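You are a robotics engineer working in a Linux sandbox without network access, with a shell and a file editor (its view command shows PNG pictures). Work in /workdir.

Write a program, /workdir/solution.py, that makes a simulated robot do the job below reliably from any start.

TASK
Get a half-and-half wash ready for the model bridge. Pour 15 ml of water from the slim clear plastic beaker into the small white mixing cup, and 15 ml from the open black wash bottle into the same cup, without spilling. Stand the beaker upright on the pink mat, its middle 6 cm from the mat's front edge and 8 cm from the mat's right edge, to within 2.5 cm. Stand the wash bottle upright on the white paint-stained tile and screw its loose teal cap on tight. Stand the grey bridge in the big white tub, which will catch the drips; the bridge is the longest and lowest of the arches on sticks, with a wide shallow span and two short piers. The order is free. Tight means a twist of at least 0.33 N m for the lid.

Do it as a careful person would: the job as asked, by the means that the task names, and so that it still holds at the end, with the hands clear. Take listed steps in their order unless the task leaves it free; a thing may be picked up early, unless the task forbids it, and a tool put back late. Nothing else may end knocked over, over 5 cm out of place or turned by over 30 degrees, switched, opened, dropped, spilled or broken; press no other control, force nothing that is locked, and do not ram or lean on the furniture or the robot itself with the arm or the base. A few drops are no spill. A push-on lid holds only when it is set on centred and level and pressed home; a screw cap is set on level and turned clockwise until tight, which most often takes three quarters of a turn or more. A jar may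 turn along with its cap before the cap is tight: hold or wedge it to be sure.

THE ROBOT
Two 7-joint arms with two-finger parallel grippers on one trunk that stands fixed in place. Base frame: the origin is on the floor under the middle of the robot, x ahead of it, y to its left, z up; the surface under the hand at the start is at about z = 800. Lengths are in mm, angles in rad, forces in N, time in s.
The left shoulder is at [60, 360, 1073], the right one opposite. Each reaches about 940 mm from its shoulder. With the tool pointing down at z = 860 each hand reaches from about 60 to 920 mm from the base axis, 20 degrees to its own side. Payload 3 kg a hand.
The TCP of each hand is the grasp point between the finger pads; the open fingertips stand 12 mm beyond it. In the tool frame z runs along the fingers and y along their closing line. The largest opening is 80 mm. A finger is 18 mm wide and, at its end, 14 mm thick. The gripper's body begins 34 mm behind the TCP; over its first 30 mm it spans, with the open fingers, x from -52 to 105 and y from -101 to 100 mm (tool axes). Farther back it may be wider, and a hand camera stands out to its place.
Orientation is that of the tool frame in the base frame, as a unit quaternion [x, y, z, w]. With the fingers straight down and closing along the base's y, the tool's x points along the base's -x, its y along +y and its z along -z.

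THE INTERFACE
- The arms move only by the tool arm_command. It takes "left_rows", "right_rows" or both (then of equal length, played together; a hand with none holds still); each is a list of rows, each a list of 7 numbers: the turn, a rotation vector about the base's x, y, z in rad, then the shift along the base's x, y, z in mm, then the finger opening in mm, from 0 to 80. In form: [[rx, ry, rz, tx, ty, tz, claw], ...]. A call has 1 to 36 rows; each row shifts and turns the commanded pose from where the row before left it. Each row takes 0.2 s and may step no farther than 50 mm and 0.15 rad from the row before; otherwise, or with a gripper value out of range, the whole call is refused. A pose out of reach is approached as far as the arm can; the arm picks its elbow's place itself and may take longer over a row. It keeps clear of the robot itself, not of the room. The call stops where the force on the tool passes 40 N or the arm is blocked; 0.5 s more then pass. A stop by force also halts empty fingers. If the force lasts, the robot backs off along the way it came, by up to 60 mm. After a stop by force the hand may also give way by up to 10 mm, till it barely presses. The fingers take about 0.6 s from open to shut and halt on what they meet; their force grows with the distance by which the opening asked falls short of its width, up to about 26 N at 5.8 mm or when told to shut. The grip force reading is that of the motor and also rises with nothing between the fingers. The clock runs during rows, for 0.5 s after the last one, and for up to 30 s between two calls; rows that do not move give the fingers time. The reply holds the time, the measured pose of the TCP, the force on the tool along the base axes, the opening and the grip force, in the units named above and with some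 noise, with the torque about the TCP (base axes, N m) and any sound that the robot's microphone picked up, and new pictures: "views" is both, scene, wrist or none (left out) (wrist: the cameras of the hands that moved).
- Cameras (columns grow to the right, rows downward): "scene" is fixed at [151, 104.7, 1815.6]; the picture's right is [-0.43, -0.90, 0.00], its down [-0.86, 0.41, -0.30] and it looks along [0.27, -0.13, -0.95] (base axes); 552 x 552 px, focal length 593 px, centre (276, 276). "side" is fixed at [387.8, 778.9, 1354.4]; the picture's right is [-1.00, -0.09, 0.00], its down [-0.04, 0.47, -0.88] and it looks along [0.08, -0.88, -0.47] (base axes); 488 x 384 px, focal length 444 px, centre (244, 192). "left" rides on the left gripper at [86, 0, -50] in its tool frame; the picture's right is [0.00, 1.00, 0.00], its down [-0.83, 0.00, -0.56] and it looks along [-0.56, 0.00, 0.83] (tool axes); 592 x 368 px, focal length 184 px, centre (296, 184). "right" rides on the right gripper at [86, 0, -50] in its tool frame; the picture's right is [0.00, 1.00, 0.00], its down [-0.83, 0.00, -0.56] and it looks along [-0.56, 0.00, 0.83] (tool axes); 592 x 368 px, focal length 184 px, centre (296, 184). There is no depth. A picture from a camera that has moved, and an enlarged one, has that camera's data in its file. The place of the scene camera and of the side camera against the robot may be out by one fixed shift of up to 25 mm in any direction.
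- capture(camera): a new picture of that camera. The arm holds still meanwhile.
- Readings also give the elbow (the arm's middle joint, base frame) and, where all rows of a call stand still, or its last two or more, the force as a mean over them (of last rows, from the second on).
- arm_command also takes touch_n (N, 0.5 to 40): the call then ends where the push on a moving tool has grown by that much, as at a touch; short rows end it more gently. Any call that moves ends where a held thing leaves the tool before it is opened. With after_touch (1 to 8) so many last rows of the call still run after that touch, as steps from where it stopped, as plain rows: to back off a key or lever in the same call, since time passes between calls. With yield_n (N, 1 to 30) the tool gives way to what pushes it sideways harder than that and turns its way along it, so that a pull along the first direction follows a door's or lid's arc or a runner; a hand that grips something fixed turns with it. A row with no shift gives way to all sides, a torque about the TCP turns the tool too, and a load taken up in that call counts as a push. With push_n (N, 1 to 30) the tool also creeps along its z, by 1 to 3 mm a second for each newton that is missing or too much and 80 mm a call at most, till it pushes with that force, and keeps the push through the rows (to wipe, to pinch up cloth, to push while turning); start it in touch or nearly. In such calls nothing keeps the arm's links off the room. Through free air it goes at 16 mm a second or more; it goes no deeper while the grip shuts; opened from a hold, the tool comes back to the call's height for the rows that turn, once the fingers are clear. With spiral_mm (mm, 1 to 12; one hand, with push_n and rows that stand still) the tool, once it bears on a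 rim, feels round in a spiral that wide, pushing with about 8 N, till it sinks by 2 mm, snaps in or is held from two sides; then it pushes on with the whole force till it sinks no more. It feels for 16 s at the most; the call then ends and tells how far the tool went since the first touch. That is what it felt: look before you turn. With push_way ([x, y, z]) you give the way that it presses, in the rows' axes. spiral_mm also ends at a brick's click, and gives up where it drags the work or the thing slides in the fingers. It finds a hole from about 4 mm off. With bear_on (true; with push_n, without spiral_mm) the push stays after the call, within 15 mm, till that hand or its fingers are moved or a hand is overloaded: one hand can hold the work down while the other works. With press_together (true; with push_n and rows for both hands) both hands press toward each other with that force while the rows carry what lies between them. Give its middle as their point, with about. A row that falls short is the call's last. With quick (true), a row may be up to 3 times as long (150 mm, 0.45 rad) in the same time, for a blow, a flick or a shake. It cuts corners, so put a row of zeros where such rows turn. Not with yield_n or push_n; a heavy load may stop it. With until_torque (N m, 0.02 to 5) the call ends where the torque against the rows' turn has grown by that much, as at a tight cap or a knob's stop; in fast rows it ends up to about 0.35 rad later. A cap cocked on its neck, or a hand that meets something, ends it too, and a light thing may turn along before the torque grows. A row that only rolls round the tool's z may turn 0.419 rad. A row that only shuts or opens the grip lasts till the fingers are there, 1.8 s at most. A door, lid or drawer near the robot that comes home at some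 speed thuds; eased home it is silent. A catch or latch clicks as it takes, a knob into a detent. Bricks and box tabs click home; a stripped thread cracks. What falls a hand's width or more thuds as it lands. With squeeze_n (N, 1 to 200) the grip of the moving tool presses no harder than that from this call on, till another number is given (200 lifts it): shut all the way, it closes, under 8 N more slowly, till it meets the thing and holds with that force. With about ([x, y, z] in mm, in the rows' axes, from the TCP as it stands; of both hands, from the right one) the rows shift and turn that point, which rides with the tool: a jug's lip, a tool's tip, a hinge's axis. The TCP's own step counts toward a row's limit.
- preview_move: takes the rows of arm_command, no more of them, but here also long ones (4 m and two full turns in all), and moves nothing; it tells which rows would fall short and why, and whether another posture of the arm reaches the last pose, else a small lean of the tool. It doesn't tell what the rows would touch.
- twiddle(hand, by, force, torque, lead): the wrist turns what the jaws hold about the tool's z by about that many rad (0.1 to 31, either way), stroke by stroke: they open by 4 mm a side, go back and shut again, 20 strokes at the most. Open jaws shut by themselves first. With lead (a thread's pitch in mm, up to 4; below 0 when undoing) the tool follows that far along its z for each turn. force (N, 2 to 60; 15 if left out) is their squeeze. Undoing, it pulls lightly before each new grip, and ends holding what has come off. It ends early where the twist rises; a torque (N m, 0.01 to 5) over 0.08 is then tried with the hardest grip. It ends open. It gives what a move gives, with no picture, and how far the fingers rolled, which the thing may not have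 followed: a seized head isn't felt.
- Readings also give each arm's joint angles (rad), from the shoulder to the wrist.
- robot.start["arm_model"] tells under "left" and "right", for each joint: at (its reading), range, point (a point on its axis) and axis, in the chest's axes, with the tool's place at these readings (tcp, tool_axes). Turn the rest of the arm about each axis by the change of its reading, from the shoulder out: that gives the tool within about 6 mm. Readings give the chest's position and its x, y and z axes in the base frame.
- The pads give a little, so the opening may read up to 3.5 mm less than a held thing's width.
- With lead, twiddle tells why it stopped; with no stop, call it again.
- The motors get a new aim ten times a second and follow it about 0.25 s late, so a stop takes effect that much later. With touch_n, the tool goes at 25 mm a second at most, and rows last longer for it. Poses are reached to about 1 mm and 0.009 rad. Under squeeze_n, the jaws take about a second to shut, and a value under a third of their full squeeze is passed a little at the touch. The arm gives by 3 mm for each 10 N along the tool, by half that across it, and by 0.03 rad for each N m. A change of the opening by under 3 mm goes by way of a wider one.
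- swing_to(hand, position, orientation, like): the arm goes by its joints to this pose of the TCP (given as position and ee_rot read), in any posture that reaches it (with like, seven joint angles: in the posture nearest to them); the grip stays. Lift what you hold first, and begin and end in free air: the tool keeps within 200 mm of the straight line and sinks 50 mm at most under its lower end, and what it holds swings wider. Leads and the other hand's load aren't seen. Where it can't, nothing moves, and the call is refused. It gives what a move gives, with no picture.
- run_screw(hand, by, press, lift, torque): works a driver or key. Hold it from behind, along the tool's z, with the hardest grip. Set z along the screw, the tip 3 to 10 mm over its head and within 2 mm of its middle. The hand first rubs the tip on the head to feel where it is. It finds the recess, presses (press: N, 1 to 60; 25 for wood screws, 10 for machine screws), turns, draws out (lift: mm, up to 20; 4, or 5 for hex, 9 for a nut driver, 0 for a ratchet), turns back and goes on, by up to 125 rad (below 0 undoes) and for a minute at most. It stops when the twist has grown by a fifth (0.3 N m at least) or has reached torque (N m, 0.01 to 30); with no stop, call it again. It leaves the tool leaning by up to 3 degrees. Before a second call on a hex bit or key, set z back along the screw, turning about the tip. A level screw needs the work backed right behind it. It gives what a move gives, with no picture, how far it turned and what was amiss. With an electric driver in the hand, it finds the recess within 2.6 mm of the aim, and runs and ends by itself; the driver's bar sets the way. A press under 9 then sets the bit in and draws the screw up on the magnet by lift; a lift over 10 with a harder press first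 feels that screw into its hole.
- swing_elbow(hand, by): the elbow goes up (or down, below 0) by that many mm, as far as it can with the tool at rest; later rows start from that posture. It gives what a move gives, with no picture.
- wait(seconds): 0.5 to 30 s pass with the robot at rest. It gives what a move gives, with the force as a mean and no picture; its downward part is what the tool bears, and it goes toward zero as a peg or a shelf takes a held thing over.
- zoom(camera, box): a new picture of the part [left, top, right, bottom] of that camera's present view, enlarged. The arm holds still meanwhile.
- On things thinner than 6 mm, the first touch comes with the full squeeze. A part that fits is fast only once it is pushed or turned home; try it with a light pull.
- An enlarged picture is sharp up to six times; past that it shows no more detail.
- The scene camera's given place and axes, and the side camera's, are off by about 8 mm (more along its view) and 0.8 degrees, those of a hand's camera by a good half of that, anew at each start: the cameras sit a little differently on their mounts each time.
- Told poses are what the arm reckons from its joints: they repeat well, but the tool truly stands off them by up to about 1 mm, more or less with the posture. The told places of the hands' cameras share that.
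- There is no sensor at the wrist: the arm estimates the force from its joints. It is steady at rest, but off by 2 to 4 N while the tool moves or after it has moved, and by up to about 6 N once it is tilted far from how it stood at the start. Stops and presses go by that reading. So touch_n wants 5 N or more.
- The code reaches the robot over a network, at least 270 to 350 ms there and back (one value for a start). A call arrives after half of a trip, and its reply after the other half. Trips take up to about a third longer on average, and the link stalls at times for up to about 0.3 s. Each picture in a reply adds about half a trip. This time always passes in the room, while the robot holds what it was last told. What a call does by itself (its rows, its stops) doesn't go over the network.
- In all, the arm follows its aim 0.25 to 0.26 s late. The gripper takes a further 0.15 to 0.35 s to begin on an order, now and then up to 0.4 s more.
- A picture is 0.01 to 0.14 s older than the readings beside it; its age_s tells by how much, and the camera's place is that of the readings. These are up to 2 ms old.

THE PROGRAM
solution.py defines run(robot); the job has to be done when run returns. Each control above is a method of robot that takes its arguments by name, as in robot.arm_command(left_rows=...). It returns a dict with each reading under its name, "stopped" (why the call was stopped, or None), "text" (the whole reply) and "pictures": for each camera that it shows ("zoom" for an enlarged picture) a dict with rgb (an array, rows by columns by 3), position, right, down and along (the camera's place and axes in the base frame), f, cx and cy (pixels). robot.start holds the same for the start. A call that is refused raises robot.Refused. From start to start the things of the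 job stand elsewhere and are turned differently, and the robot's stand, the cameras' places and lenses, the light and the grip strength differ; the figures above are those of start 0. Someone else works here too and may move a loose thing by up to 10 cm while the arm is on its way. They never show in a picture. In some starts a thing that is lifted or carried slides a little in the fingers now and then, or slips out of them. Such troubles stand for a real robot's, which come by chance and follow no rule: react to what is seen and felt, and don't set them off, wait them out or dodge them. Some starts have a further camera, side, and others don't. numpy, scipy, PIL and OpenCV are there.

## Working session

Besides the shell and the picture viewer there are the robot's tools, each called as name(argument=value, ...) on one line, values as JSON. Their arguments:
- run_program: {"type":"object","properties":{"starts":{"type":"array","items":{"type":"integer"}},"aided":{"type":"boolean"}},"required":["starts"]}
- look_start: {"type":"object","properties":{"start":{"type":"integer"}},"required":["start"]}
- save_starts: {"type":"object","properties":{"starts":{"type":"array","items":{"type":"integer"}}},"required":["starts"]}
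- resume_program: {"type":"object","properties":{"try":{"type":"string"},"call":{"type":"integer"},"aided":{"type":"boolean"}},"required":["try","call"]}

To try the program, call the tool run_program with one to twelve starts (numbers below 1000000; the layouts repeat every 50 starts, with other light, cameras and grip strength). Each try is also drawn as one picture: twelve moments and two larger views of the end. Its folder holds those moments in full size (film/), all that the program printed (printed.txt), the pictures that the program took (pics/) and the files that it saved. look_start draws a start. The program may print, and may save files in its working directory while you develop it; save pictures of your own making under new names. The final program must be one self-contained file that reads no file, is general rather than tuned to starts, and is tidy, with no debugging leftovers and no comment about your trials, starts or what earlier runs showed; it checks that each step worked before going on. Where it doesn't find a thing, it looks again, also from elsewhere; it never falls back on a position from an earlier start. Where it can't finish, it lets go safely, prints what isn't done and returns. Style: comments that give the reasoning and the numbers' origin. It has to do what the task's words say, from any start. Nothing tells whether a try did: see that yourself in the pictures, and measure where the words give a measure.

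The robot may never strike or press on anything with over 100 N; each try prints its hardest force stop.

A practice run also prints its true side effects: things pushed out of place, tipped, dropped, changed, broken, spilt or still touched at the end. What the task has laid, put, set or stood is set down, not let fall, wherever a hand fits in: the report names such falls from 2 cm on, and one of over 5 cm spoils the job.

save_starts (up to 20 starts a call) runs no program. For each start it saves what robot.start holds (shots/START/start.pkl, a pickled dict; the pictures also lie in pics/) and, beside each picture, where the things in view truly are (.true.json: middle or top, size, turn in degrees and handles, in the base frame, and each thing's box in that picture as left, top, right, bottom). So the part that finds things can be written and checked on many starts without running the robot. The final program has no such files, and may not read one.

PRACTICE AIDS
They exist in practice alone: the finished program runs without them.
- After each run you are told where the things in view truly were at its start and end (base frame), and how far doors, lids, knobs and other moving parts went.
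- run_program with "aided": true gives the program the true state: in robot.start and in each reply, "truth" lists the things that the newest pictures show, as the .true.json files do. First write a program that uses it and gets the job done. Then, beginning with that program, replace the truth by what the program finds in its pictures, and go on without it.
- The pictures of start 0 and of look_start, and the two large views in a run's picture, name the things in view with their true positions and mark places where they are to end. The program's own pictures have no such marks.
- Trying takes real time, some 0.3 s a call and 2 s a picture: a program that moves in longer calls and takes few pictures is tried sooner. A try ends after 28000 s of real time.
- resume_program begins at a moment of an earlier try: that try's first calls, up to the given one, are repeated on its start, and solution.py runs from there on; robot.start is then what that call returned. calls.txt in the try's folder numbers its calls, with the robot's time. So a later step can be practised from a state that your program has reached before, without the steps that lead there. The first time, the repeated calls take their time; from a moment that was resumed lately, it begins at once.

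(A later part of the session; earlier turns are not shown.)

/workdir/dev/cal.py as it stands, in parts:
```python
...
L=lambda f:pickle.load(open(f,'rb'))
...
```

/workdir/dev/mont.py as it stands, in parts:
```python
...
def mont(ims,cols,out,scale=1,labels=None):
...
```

```bash
cd /workdir; ls; ls dev runs; cat dev/base.py; cat dev/cal.py
```

```text
dev
pics
runs
shots
solution.py
start0
v
dev:
base.py
cal.py
cal2.py
e1.py
e2.py
e3.py
e4.py
e5.py
fix0.pkl
geo.py
kin.py
lv.py
mont.py
prof.py
tab.py
tab2.py

runs:
004_start0
005_start0
006_start0
007_start0
008_start1
008_start10
008_start13
008_start17
008_start18
008_start3
008_start36
008_start41
008_start47
008_start7
import numpy as np, cv2, pickle, time
from scipy.spatial.transform import Rotation as Rot
DOWN=np.diag([-1.,1,-1])
def rz(a): return Rot.from_rotvec([0,0,np.radians(a)]).as_matrix()
def ry(a): return Rot.from_rotvec([0,np.radians(a),0]).as_matrix()
def rx(a): return Rot.from_rotvec([np.radians(a),0,0]).as_matrix()
def ori(yaw=0,pitch=0): return rz(yaw)@ry(-pitch)@DOWN   # pitch>0: fingers point along heading
class B:
    def __init__(s,robot):
        s.r=robot; s.last=robot.start; s.n=0; s.truth={}; s.log=[]
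        s.upd(robot.start)
    def upd(s,r):
        if 'left_position' in r: s.last=r
        t=r.get('truth')
        if t:
            if isinstance(t,dict): t=t.get('things',[])
            for x in t:
                n=x['name']
                if n=='mixing cup' and x['centre'][0]>640: continue
                s.truth[n]=x
        return r
    def pose(s,h):
        return np.array(s.last[h+'_position']),Rot.from_quat(s.last[h+'_ee_rot']).as_matrix()
    gap={'left':80,'right':80}
    def rows(s,h,p,R,step=35,ang=0.12,n=None):
        p0,R0=s.pose(h)
        if p is None: p=p0
        if R is None: R=R0
        rv=Rot.from_matrix(R@R0.T).as_rotvec(); d=np.array(p,float)-p0
        k=max(1,int(np.ceil(np.linalg.norm(d)/step)),int(np.ceil(np.linalg.norm(rv)/ang)))
        if n: k=max(n,k)
        return [[*map(float,rv/k),*map(float,d/k),s.gap[h]]]*k
    def go(s,h,p=None,R=None,step=35,ang=0.12,**kw):
        rows=s.rows(h,p,R,step,ang)
        for i in range(0,len(rows),36):
            r=s.upd(s.r.arm_command(**{h+'_rows':rows[i:i+36]},**kw))
            if r['stopped']: print('STOP',r['stopped']); break
        p1,R1=s.pose(h)
        print('go',h,np.round(p1,1),'err',None if p is None else np.round(p1-p,1),None if R is None else round(np.degrees(Rot.from_matrix(R@R1.T).magnitude()),2),'q',r[h+'_joint angles'],'F',r[h+'_force'],'t',r['time'])
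        return r
    def grip(s,h,g,**kw):
        s.gap[h]=g
        r=s.upd(s.r.arm_command(**{h+'_rows':[[0,0,0,0,0,0,g]]*3},**kw))
        print('grip',h,g,r[h+'_finger_gap'],r[h+'_grip_force'],r[h+'_force'],r['stopped'])
        return r
    def pic(s,c,name,box=None):
        r=s.upd(s.r.capture(camera=c) if box is None else s.r.zoom(camera=c,box=[int(round(b)) for b in box]))
        P=dict(r['pictures'][c if box is None else 'zoom'])
        P['state']={k:v for k,v in s.last.items() if k not in('pictures',)}; P['cam']=c; P['truth']=dict(s.truth)
        pickle.dump(P,open(f'x_{name}.pkl','wb'))
        return P
    def campose(s,h):
        p,R=s.pose(h)
        return dict(position=p+R@[86,0,-50.3],right=R@[0,1,0],down=R@[-0.8275,0,-0.5615],along=R@[-0.5615,0,0.8275],f=183.7,cx=296,cy=184)
    def zoom_at(s,c,name,X,half):
        P=s.campose(c) if c in('left','right') else s.fixed[c]
        u,v,d=proj(P,X); W,H=2*P['cx'],2*P['cy']
        r=min(half*P['f']/d,H/2); 
        u=np.clip(u,r,W-r); v=np.clip(v,r,H-r)
        return s.pic(c,name,[u-r,v-r,u+r,v+r])
def proj(P,X):
    d=np.asarray(X,float)-P['position']; z=d@np.array(P['along'])
    return P['cx']+P['f']*(d@np.array(P['right']))/z,P['cy']+P['f']*(d@np.array(P['down']))/z,z
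import numpy as np,cv2,pickle,itertools
from scipy.spatial.transform import Rotation as Rot
from scipy.optimize import least_squares
TABLE=800.
class View:
    def __init__(s,P,fix=np.zeros(6)):
        s.P=P; s.rgb=P['rgb']; s.f=P['f']; s.c=np.array([P['cx'],P['cy']])-0.5
        M=Rot.from_matrix(np.array([P['right'],P['down'],P['along']]).T).as_matrix()
        s.o=np.array(P['position'])+M@fix[:3]; s.M=M@Rot.from_rotvec(fix[3:6]).as_matrix()
        if len(fix)>6: s.f=s.f*(1+fix[6])
    def px(s,X):
        d=(np.asarray(X,float)-s.o)@s.M
        return s.c+s.f*d[...,:2]/np.maximum(d[...,2:],1e-3)
    def ray(s,uv):
        q=(np.asarray(uv,float)-s.c)/s.f
        return np.concatenate([q,np.ones(q.shape[:-1]+(1,))],-1)@s.M.T
    def at(s,uv,z):
        d=s.ray(uv); return s.o+d*((z-s.o[2])/d[...,2])[...,None]
    def sample(s,X,im=None):
        uv=s.px(X).astype(np.float32)
        return cv2.remap(s.rgb if im is None else im,uv[...,0],uv[...,1],cv2.INTER_LINEAR)
def handmask():
    m=np.ones((368,592),np.uint8); m[:3]=0;m[:,:3]=0;m[:,-3:]=0; m[315:]=0
    for sg in(-1,1):
        cv2.fillPoly(m,[np.array([[296+sg*u,v] for u,v in[(50,222),(125,222),(230,320),(50,320)]],np.int32)],0)
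    return m
def matches(views,res=1.5,half=14,search=12):
    xs=np.arange(200,720,res); ys=np.arange(-600,600,res)
    G=np.stack([*np.meshgrid(xs,ys,indexing='ij'),np.full((len(xs),len(ys)),TABLE)],-1)
    O=[];Ms=[]
    for v in views:
        g=np.log(v.rgb.astype(np.float32).mean(2)+10)
        o=v.sample(G,g); o=cv2.GaussianBlur(o,(0,0),0.8)-cv2.GaussianBlur(o,(0,0),5)
        m=(v.sample(G,handmask())>0)&(np.linalg.norm(G-v.o,axis=-1)<1.45*(v.o[2]-TABLE))
        O.append(o); Ms.append(cv2.erode(m.astype(np.uint8),np.ones((2*half+9,)*2),borderValue=0))
    out=[]; w=half+search
    for a,b in itertools.combinations(range(len(views)),2):
        for i in range(w,len(xs)-w-1,half):
            for j in range(w,len(ys)-w-1,half):
                if not(Ms[a][i,j] and Ms[b][i,j]): continue
                S=cv2.matchTemplate(O[b][i-w:i+w+1,j-w:j+w+1],O[a][i-half:i+half+1,j-half:j+half+1],cv2.TM_CCOEFF_NORMED)
                r,c=np.unravel_index(S.argmax(),S.shape)
                if S[r,c]<0.7 or min(r,c)==0 or max(r,c)==2*search: continue
                N=S[r-1:r+2,c-1:c+2].astype(float)
                g=np.array([N[2,1]-N[0,1],N[1,2]-N[1,0]])/2; xy=(N[2,2]+N[0,0]-N[0,2]-N[2,0])/4
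                H=-np.array([[N[2,1]+N[0,1]-2*N[1,1],xy],[xy,N[1,2]+N[1,0]-2*N[1,1]]])
                e,U=np.linalg.eigh(H)
                if e[0]<0.002: continue
                d=np.array([r,c])-search+np.linalg.solve(H,g)
                W=(U*np.sqrt(np.minimum(e/(1.02-S[r,c]),1.))).T
                col=views[a].sample(G[i-half:i+half,j-half:j+half]).reshape(-1,3).astype(float)
                pink=np.mean(col[:,2]>col[:,1]*1.15)
                out.append((a,b,views[a].px(G[i,j]),views[b].px(G[i,j]+[d[0]*res,d[1]*res,0]),W,TABLE+2*pink))
    return out
def calibrate(Ps,n=6,verbose=True):
    fix=np.zeros(n)
    for search in (14,4):
        m=matches([View(P,fix) for P in Ps],search=search)
        A,B_,ua,ub,W,Z=[np.array(x) for x in zip(*m)]
        def res(f):
            V=[View(P,f) for P in Ps]; Xa=np.zeros((len(A),3));Xb=Xa.copy()
            for k,v in enumerate(V):
                Xa[A==k]=v.at(ua[A==k],Z[A==k]); Xb[B_==k]=v.at(ub[B_==k],Z[B_==k])
            return np.einsum('nij,nj->ni',W,(Xa-Xb)[:,:2]).ravel()
        for sc in(2,0.3):
            r=least_squares(res,fix,loss='cauchy',f_scale=sc,x_scale=[1,1,1]+[.003]*(n-3)); fix=r.x
        if verbose: print(len(m),np.round(fix[:3],2),np.round(np.degrees(fix[3:6]),2),fix[6:],'med',np.median(np.abs(r.fun)).round(3))
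    return fix
L=lambda f:pickle.load(open(f,'rb'))
if __name__=='__main__':
    import time
    F={}
    for h in('left','right'):
        Ps=[L(f'../runs/005_start0/x_cal_{h}{i}.pkl') for i in range(5)]
        t=time.time(); F[h]=calibrate(Ps); print(time.time()-t)
        calibrate(Ps,7)
        for sub in([0,1,2],[0,3,4],[1,2,3],[0,2]): print(sub); calibrate([Ps[i] for i in sub])
    pickle.dump(F,open('fix0.pkl','wb'))
```

```bash
cd /workdir; cat dev/kin.py; cat dev/e5.py; cat dev/mont.py; cat dev/geo.py; cat dev/tab.py; cat dev/lv.py; cat dev/prof.py
```

```text
import numpy as np,pickle,re
from scipy.spatial.transform import Rotation as Rot
class Kin:
    def __init__(s,m,chest):
        s.q0=np.array(m['at']); s.lim=np.array(m['range']); s.pt=np.array(m['point'])+chest
        a=np.array(m['axis']); s.ax=a/np.linalg.norm(a,axis=1,keepdims=True)
        s.K=np.array([np.cross(np.eye(3),x) for x in s.ax]); s.K2=s.K@s.K
        s.tcp=np.array(m['tcp'])+chest; s.R0=Rot.from_matrix(np.array(m['tool_axes']).T).as_matrix()
    def fk(s,q):
        d=q-s.q0; E=np.eye(3)+np.sin(d)[:,None,None]*s.K+(1-np.cos(d))[:,None,None]*s.K2
        R=np.eye(3);t=np.zeros(3);P=np.zeros((7,3));A=np.zeros((7,3))
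        for i in range(7):
            P[i]=R@s.pt[i]+t; A[i]=R@s.ax[i]; R=R@E[i]; t=P[i]-R@s.pt[i]
        return R@s.tcp+t,R@s.R0,P,A
    def ik(s,q,p,R,W=np.ones(7),null=0,rest=None):
        q=q.copy()
        for it in range(8):
            p0,R0,P,A=s.fk(q); e=np.r_[(p-p0)/1000,Rot.from_matrix(R@R0.T).as_rotvec()*.3]
            if it and np.linalg.norm(e)<1e-4: break
            J=np.vstack([np.cross(A,p0-P).T/1000,A.T*.3]); Ji=(J*W).T@np.linalg.inv((J*W)@J.T+1e-5*np.eye(6))
            dq=Ji@e
            if null and it==0: dq+=(np.eye(7)-Ji@J)@(rest-q)*null
            q=np.clip(q+dq,s.lim[:,0],s.lim[:,1])
        return q,np.linalg.norm(e)*1000
if __name__=='__main__':
    S=pickle.load(open('../shots/0/start.pkl','rb'))
    K={h:Kin(S['arm_model'][h],np.array(S['chest position'])) for h in('left','right')}
    seq={h:[K[h].q0] for h in K}
    for l in open('../runs/005_start0/printed.txt'):
        m=re.match(r'go (\w+).* q (\[.*?\])',l)
        if m: seq[m[1]].append(np.array(eval(m[2])))
    for null in(0,0.005,0.02):
      print('null',null)
      for h in K:
        k=K[h]; out=[]
        for a,b in zip(seq[h],seq[h][1:]):
            p0,R0,_,_=k.fk(a); p1,R1,P1,_=k.fk(b); rv=Rot.from_matrix(R1@R0.T).as_rotvec(); q=a
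            n=int(max(np.linalg.norm(p1-p0)/35,np.linalg.norm(rv)/.12))*2+2
            for t in np.linspace(0,1,n+1)[1:]: q,e=k.ik(q,p0+t*(p1-p0),Rot.from_rotvec(rv*t).as_matrix()@R0,null=null,rest=k.q0)
            out.append(int(np.linalg.norm(k.fk(q)[2][3]-P1[3])))
        print(h,out)
def aim(h,p): return rz(h)@ry(-p)@np.diag([1.,-1,-1])
def both(b,tl,tr,**kw):
    n=max(len(b.rows('left',*tl,45,.145)),len(b.rows('right',*tr,45,.145)))
    z=[[0,0,0,0,0,0,80]]
    r=b.upd(b.r.arm_command(left_rows=b.rows('left',*tl,45,.145,n)+z,right_rows=b.rows('right',*tr,45,.145,n)+z,**kw))
    print(r['stopped'],r['time'],r['left_joint angles'],r['right_joint angles']); return r
def run(robot):
    b=B(robot); out={h:[robot.start['pictures'][h]] for h in('left','right')}
    for (x,y,z,hd,p) in [(360,190,1100,180,10),(420,400,1040,260,20),(400,400,1110,170,12),(420,230,1060,90,12)]:
        r=both(b,([x,y,z],aim(hd,p)),([x,-y,z],aim(-hd,p)),views='wrist')
        for h in out: out[h].append(r['pictures'][h])
    out['truth']=b.truth
    pickle.dump(out,open('survey.pkl','wb'))
import sys,pickle,numpy as np,cv2,glob
def load(f):
    if f.endswith('.pkl'): return pickle.load(open(f,'rb'))['rgb'][:,:,::-1]
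    return cv2.imread(f)
def mont(ims,cols,out,scale=1,labels=None):
    ims=[cv2.resize(np.ascontiguousarray(i),None,fx=scale,fy=scale,interpolation=cv2.INTER_AREA if scale<1 else cv2.INTER_CUBIC) if scale!=1 else i for i in ims]
    h=max(i.shape[0] for i in ims); w=max(i.shape[1] for i in ims)
    rows=(len(ims)+cols-1)//cols
    W=np.zeros((h*rows,w*cols,3),np.uint8)
    for k,i in enumerate(ims):
        if i.ndim==2: i=np.dstack([i]*3)
        W[h*(k//cols):h*(k//cols)+i.shape[0],w*(k%cols):w*(k%cols)+i.shape[1]]=i
        if labels: cv2.putText(W,str(labels[k]),(w*(k%cols)+3,h*(k//cols)+13),0,0.45,(0,255,255),1)
    cv2.imwrite(out,W)
if __name__=='__main__':
    out,cols,scale=sys.argv[1],int(sys.argv[2]),float(sys.argv[3])
    fs=sys.argv[4:]
    mont([load(f) for f in fs],cols,'/workdir/v/'+out+'.png',scale,[f.split('/')[-1][:-4] for f in fs])
import numpy as np,cv2,pickle
def projn(P,X):
    d=np.asarray(X,float)-np.array(P['position']); z=d@np.array(P['along'])
    return np.stack([P['cx']+P['f']*(d@np.array(P['right']))/z,P['cy']+P['f']*(d@np.array(P['down']))/z],-1)
def ray(P,u,v):
    d=np.array(P['along'])+np.array(P['right'])*(u-P['cx'])/P['f']+np.array(P['down'])*(v-P['cy'])/P['f']; return d/np.linalg.norm(d)
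def onplane(P,u,v,val,ax=2):
    d=ray(P,u,v); o=np.array(P['position']); return o+d*(val-o[ax])/d[ax]
def ortho(P,x0,x1,y0,y1,z,res,grid=None):
    xs=np.arange(x1,x0,-res); ys=np.arange(y1,y0,-res)
    X,Y=np.meshgrid(xs,ys,indexing='ij')
    uv=projn(P,np.stack([X,Y,np.full(X.shape,z)],-1)).astype(np.float32)-0.5
    im=cv2.remap(P['rgb'],uv[...,0],uv[...,1],cv2.INTER_CUBIC)[:,:,::-1].copy()
    if grid:
        for x in np.arange(np.ceil(x0/grid)*grid,x1,grid):
            r=int((x1-x)/res); cv2.putText(im,'%d'%x,(0,r),0,0.35,(0,255,255))
            for y in np.arange(np.ceil(y0/grid)*grid,y1,grid):
                c=int((y1-y)/res); cv2.circle(im,(c,r),1,(0,255,0),-1); cv2.putText(im,'%d'%y,(c-10,10),0,0.35,(0,255,255))
    return im
def L(f): return pickle.load(open(f,'rb'))
import json,glob,pickle
import numpy as np
def things(s):
    out={}
    for f in glob.glob(f'/workdir/shots/{s}/pics/*.true.json'):
        for t in json.load(open(f))['things']:
            key=(t['name'],tuple(t['centre']))
            out[key]=t
    return list(out.values())
if __name__=='__main__':
  names={}
  for s in range(50):
    for t in things(s):
        names.setdefault(t['name'],[]).append((s,t))
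  for n,l in names.items():
    c=np.array([t['centre'] for s,t in l])
    print(n,len(l),c.min(0),c.max(0),{tuple(t.get('size',[])) for s,t in l})
from cal import *
from mont import mont
F=L('fix0.pkl')
def unwrap(v,c):
    a=np.radians(np.arange(0,360,1.)); z=np.arange(48,-6,-.25)
    r=18+5*z/42
    G=np.stack([c[0]+r[:,None]*np.cos(a),c[1]+r[:,None]*np.sin(a),800+z[:,None]+0*a],-1)
    im=np.clip(v.sample(G)[:,:,::-1]*1.8,0,255).astype(np.uint8).copy()
    for zz in range(0,45,5):
        y=int((48-zz)*4); cv2.putText(im,str(zz),(0,y),0,.35,(0,255,255))
        for x in range(15,360,30): cv2.circle(im,(x,y),1,(0,255,0),-1)
    return im
d='../runs/006_start0/x_'
N='b42 b48 b50 b52 b54 b54w b_end d62 d68 d72 d75 d78 d81 d_end'.split()
mont([unwrap(View(L(d+n+'.pkl'),F['right']),[437,-228]) for n in N],5,'../v/a.png',labels=N)
mont([np.clip(L(d+n+'.pkl')['rgb'][:,:,::-1]*1.5,0,255).astype(np.uint8) for n in ['b46','b54','b_end','d_end']],2,'../v/b.png',1.4)
from cal import *
from mont import mont
F=L('fix0.pkl')
def side(P,c,r,z0,z1,res,grid=10,gain=1.4,fix=None):
    v=View(P,F[P['cam']] if fix is None else fix); d=np.array(c[:2])-v.o[:2]; d/=np.linalg.norm(d); e=np.array([d[1],-d[0],0])
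    a=np.arange(-r,r,res); z=np.arange(z1,z0,-res)
    G=np.array([c[0],c[1],0])+a[None,:,None]*e+z[:,None,None]*np.array([0,0,1.])
    im=np.clip(v.sample(G)[:,:,::-1]*gain,0,255).astype(np.uint8).copy()
    for zz in np.arange(np.ceil(z0/grid)*grid,z1,grid):
        cv2.putText(im,'%d'%zz,(0,int((z1-zz)/res)),0,.35,(0,255,255))
        for aa in np.arange(np.ceil(-r/grid)*grid,r,grid): cv2.circle(im,(int(round((aa+r)/res)),int(round((z1-zz)/res))),1,(0,255,0) if aa else (0,0,255),-1)
    print(v.o.round(1),np.linalg.norm(v.o[:2]-c[:2]))
    return im
if __name__=='__main__':
  d='../runs/005_start0/x_'
  ims=[side(L(d+'beaker_lv.pkl'),[335,-318],40,790,885,.16),side(L(d+'bottle_lv2.pkl'),[335,-150],40,795,895,.16),side(L(d+'cup_lv.pkl'),[437,-228],30,790,850,.12),
  side(L(d+'tub_lv.pkl'),[440,243],62,785,890,.25),side(L(d+'cap_lv.pkl'),[320,220],25,790,825,.1),side(L(d+'hand_y.pkl'),[420,150],125,1025,1200,.42)]
  mont(ims,3,'../v/a.png')
```

View /workdir/start0/pics/000_scene.png

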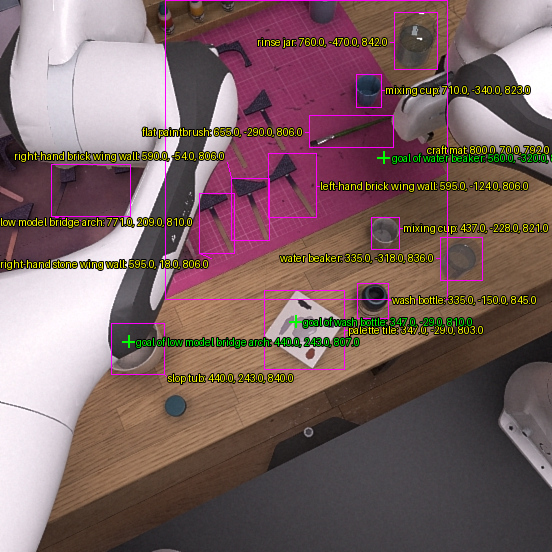

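```bash
cd /workdir/dev; cat > s1.py <<'E'
from cal import *
from mont import mont
ims=[]
for s in (1,17):
    S=L(f'../runs/008_start{s}/survey.pkl')
    for h in ('left','right'):
        ims+= [P['rgb'][:,:,::-1] for P in S[h]]
mont(ims[:10],3,'../v/a.png',0.9)
print(S['truth'])
print({k:v for k,v in S['left'][1].items() if k!='rgb'})
E
python3 s1.py; ls ../runs/008_start1 ../runs/008_start1/pics
```

```text
{'water beaker': {'name': 'water beaker', 'centre': [322.0, -517.0, 836.0], 'size': [56.0, 55.0, 72.0], 'yaw': -70.0, 'tilt': 0, 'foot_top_z': [800.0, 872.0]}, 'mixing cup': {'name': 'mixing cup', 'centre': [268.0, -126.0, 821.0], 'size': [48.0, 47.0, 42.0], 'yaw': 132.0, 'tilt': 0, 'foot_top_z': [800.0, 842.0]}, 'craft mat': {'name': 'craft mat', 'centre': [750.0, 20.0, 792.0], 'size': [940.0, 600.0, 20.0], 'yaw': -90.0, 'tilt': 0, 'foot_top_z': [782.0, 802.0]}, 'wash bottle': {'name': 'wash bottle', 'centre': [371.0, -55.0, 845.0], 'size': [44.0, 44.0, 90.0], 'yaw': -26.0, 'tilt': 0, 'foot_top_z': [800.0, 890.0]}, 'palette tile': {'name': 'palette tile', 'centre': [250.0, 23.0, 803.0], 'size': [100.0, 100.0, 7.0], 'yaw': -133.0, 'tilt': 0, 'foot_top_z': [800.0, 807.0]}, 'low model bridge arch': {'name': 'low model bridge arch', 'centre': [721.0, 159.0, 810.0], 'size': [153.0, 116.0, 18.0], 'yaw': -104.0, 'tilt': 5, 'foot_top_z': [794.0, 825.0]}, 'slop tub': {'name': 'slop tub', 'centre': [348.0, 453.0, 840.0], 'size': [104.0, 101.0, 80.0], 'yaw': -151.0, 'tilt': 0, 'foot_top_z': [800.0, 880.0]}, 'booth fan switch': {'name': 'booth fan switch', 'centre': [656.0, 142.0, 1181.0], 'handles': [[655.0, 142.0, 1183.0]], 'moves': 'turns', 'axis': [0.0, 1.0, 0.0], 'pivot': [663.0, 142.0, 1165.0], 'now': -24.0, 'shut_open': [-24.0, 24.0]}, 'booth light switch': {'name':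 'booth light switch', 'centre': [670.0, 88.0, 1181.0], 'handles': [[671.0, 88.0, 1183.0]], 'moves': 'turns', 'axis': [0.0, 1.0, 0.0], 'pivot': [663.0, 88.0, 1165.0], 'now': 24.0, 'shut_open': [-24.0, 24.0]}, 'left-hand brick wing wall': {'name': 'left-hand brick wing wall', 'centre': [545.0, -174.0, 806.0], 'size': [56.0, 136.0, 9.0], 'yaw': -87.0, 'tilt': 0, 'foot_top_z': [802.0, 811.0]}, 'right-hand brick wing wall': {'name': 'right-hand brick wing wall', 'centre': [540.0, -105.0, 806.0], 'size': [56.0, 136.0, 9.0], 'yaw': -93.0, 'tilt': 0, 'foot_top_z': [802.0, 811.0]}, 'flat paintbrush': {'name': 'flat paintbrush', 'centre': [605.0, -340.0, 806.0], 'size': [190.0, 12.0, 10.0], 'yaw': 86.0, 'tilt': 1, 'foot_top_z': [800.0, 813.0]}, 'right-hand stone wing wall': {'name': 'right-hand stone wing wall', 'centre': [545.0, -32.0, 806.0], 'size': [56.0, 136.0, 9.0], 'yaw': -88.0, 'tilt': 0, 'foot_top_z': [802.0, 811.0]}, 'lid': {'name': 'lid', 'centre': [270.0, 170.0, 808.0], 'size': [34.0, 34.0, 16.0], 'yaw': -90.0, 'tilt': 0, 'foot_top_z': [800.0, 816.0]}, 'airbrush trigger': {'name': 'airbrush trigger', 'centre': [567.0, 550.0, 893.0], 'moves': 'slides', 'axis': [0.0, 0.0, -1.0], 'now': -0.0, 'shut_open': [0.0, 4.0]}, 'airbrush': {'name': 'airbrush', 'centre': [573.0, 550.0, 842.0], 'size': [44.0, 145.0, 84.0], 'yaw': -90.0, 'tilt': 0, 'foot_top_z': [800.0, 884.0]}, 'left-hand stone wing wall': {'name': 'left-hand stone wing wall', 'centre': [637.0, 385.0, 811.0], 'size': [56.0, 119.0, 9.0], 'yaw': -85.0, 'tilt': 0, 'foot_top_z': [807.0, 816.0]}, 'sponge': {'name': 'sponge', 'centre': [495.0, 650.0, 816.0], 'corners': [[528.0, 607.0, 803.0], [522.0, 697.0, 803.0], [462.0, 693.0, 803.0], [468.0, 603.0, 817.0]], 'top_z': 832.0}, 'airbrush nozzle cap': {'name': 'airbrush nozzle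 cap', 'centre': [577.0, 431.0, 811.0], 'size': [8.0, 8.0, 9.0], 'yaw': -76.0, 'tilt': 90, 'foot_top_z': [807.0, 815.0]}}
{'position': array([ 283. ,  189.1, 1164.5]), 'right': array([-1.7e-03,  1.0e+00, -5.0e-04]), 'down': array([0.9121, 0.0017, 0.41  ]), 'along': array([ 4.100e-01,  2.000e-04, -9.121e-01]), 'f': 183.7, 'cx': 296.0, 'cy': 184.0, 'age_s': 0.028}
../runs/008_start1:
calls.txt
film
film.png
pics
printed.txt
solution.py
survey.pkl

../runs/008_start1/pics:
000_left.json
000_left.png
000_right.json
000_right.png
000_scene.json
000_scene.png
000_side.json
000_side.png
001_left.json
001_left.png
001_right.json
001_right.png
002_left.json
002_left.png
002_right.json
002_right.png
004_left.json
004_left.png
004_right.json
004_right.png
005_left.json
005_left.png
005_right.json
005_right.png
```

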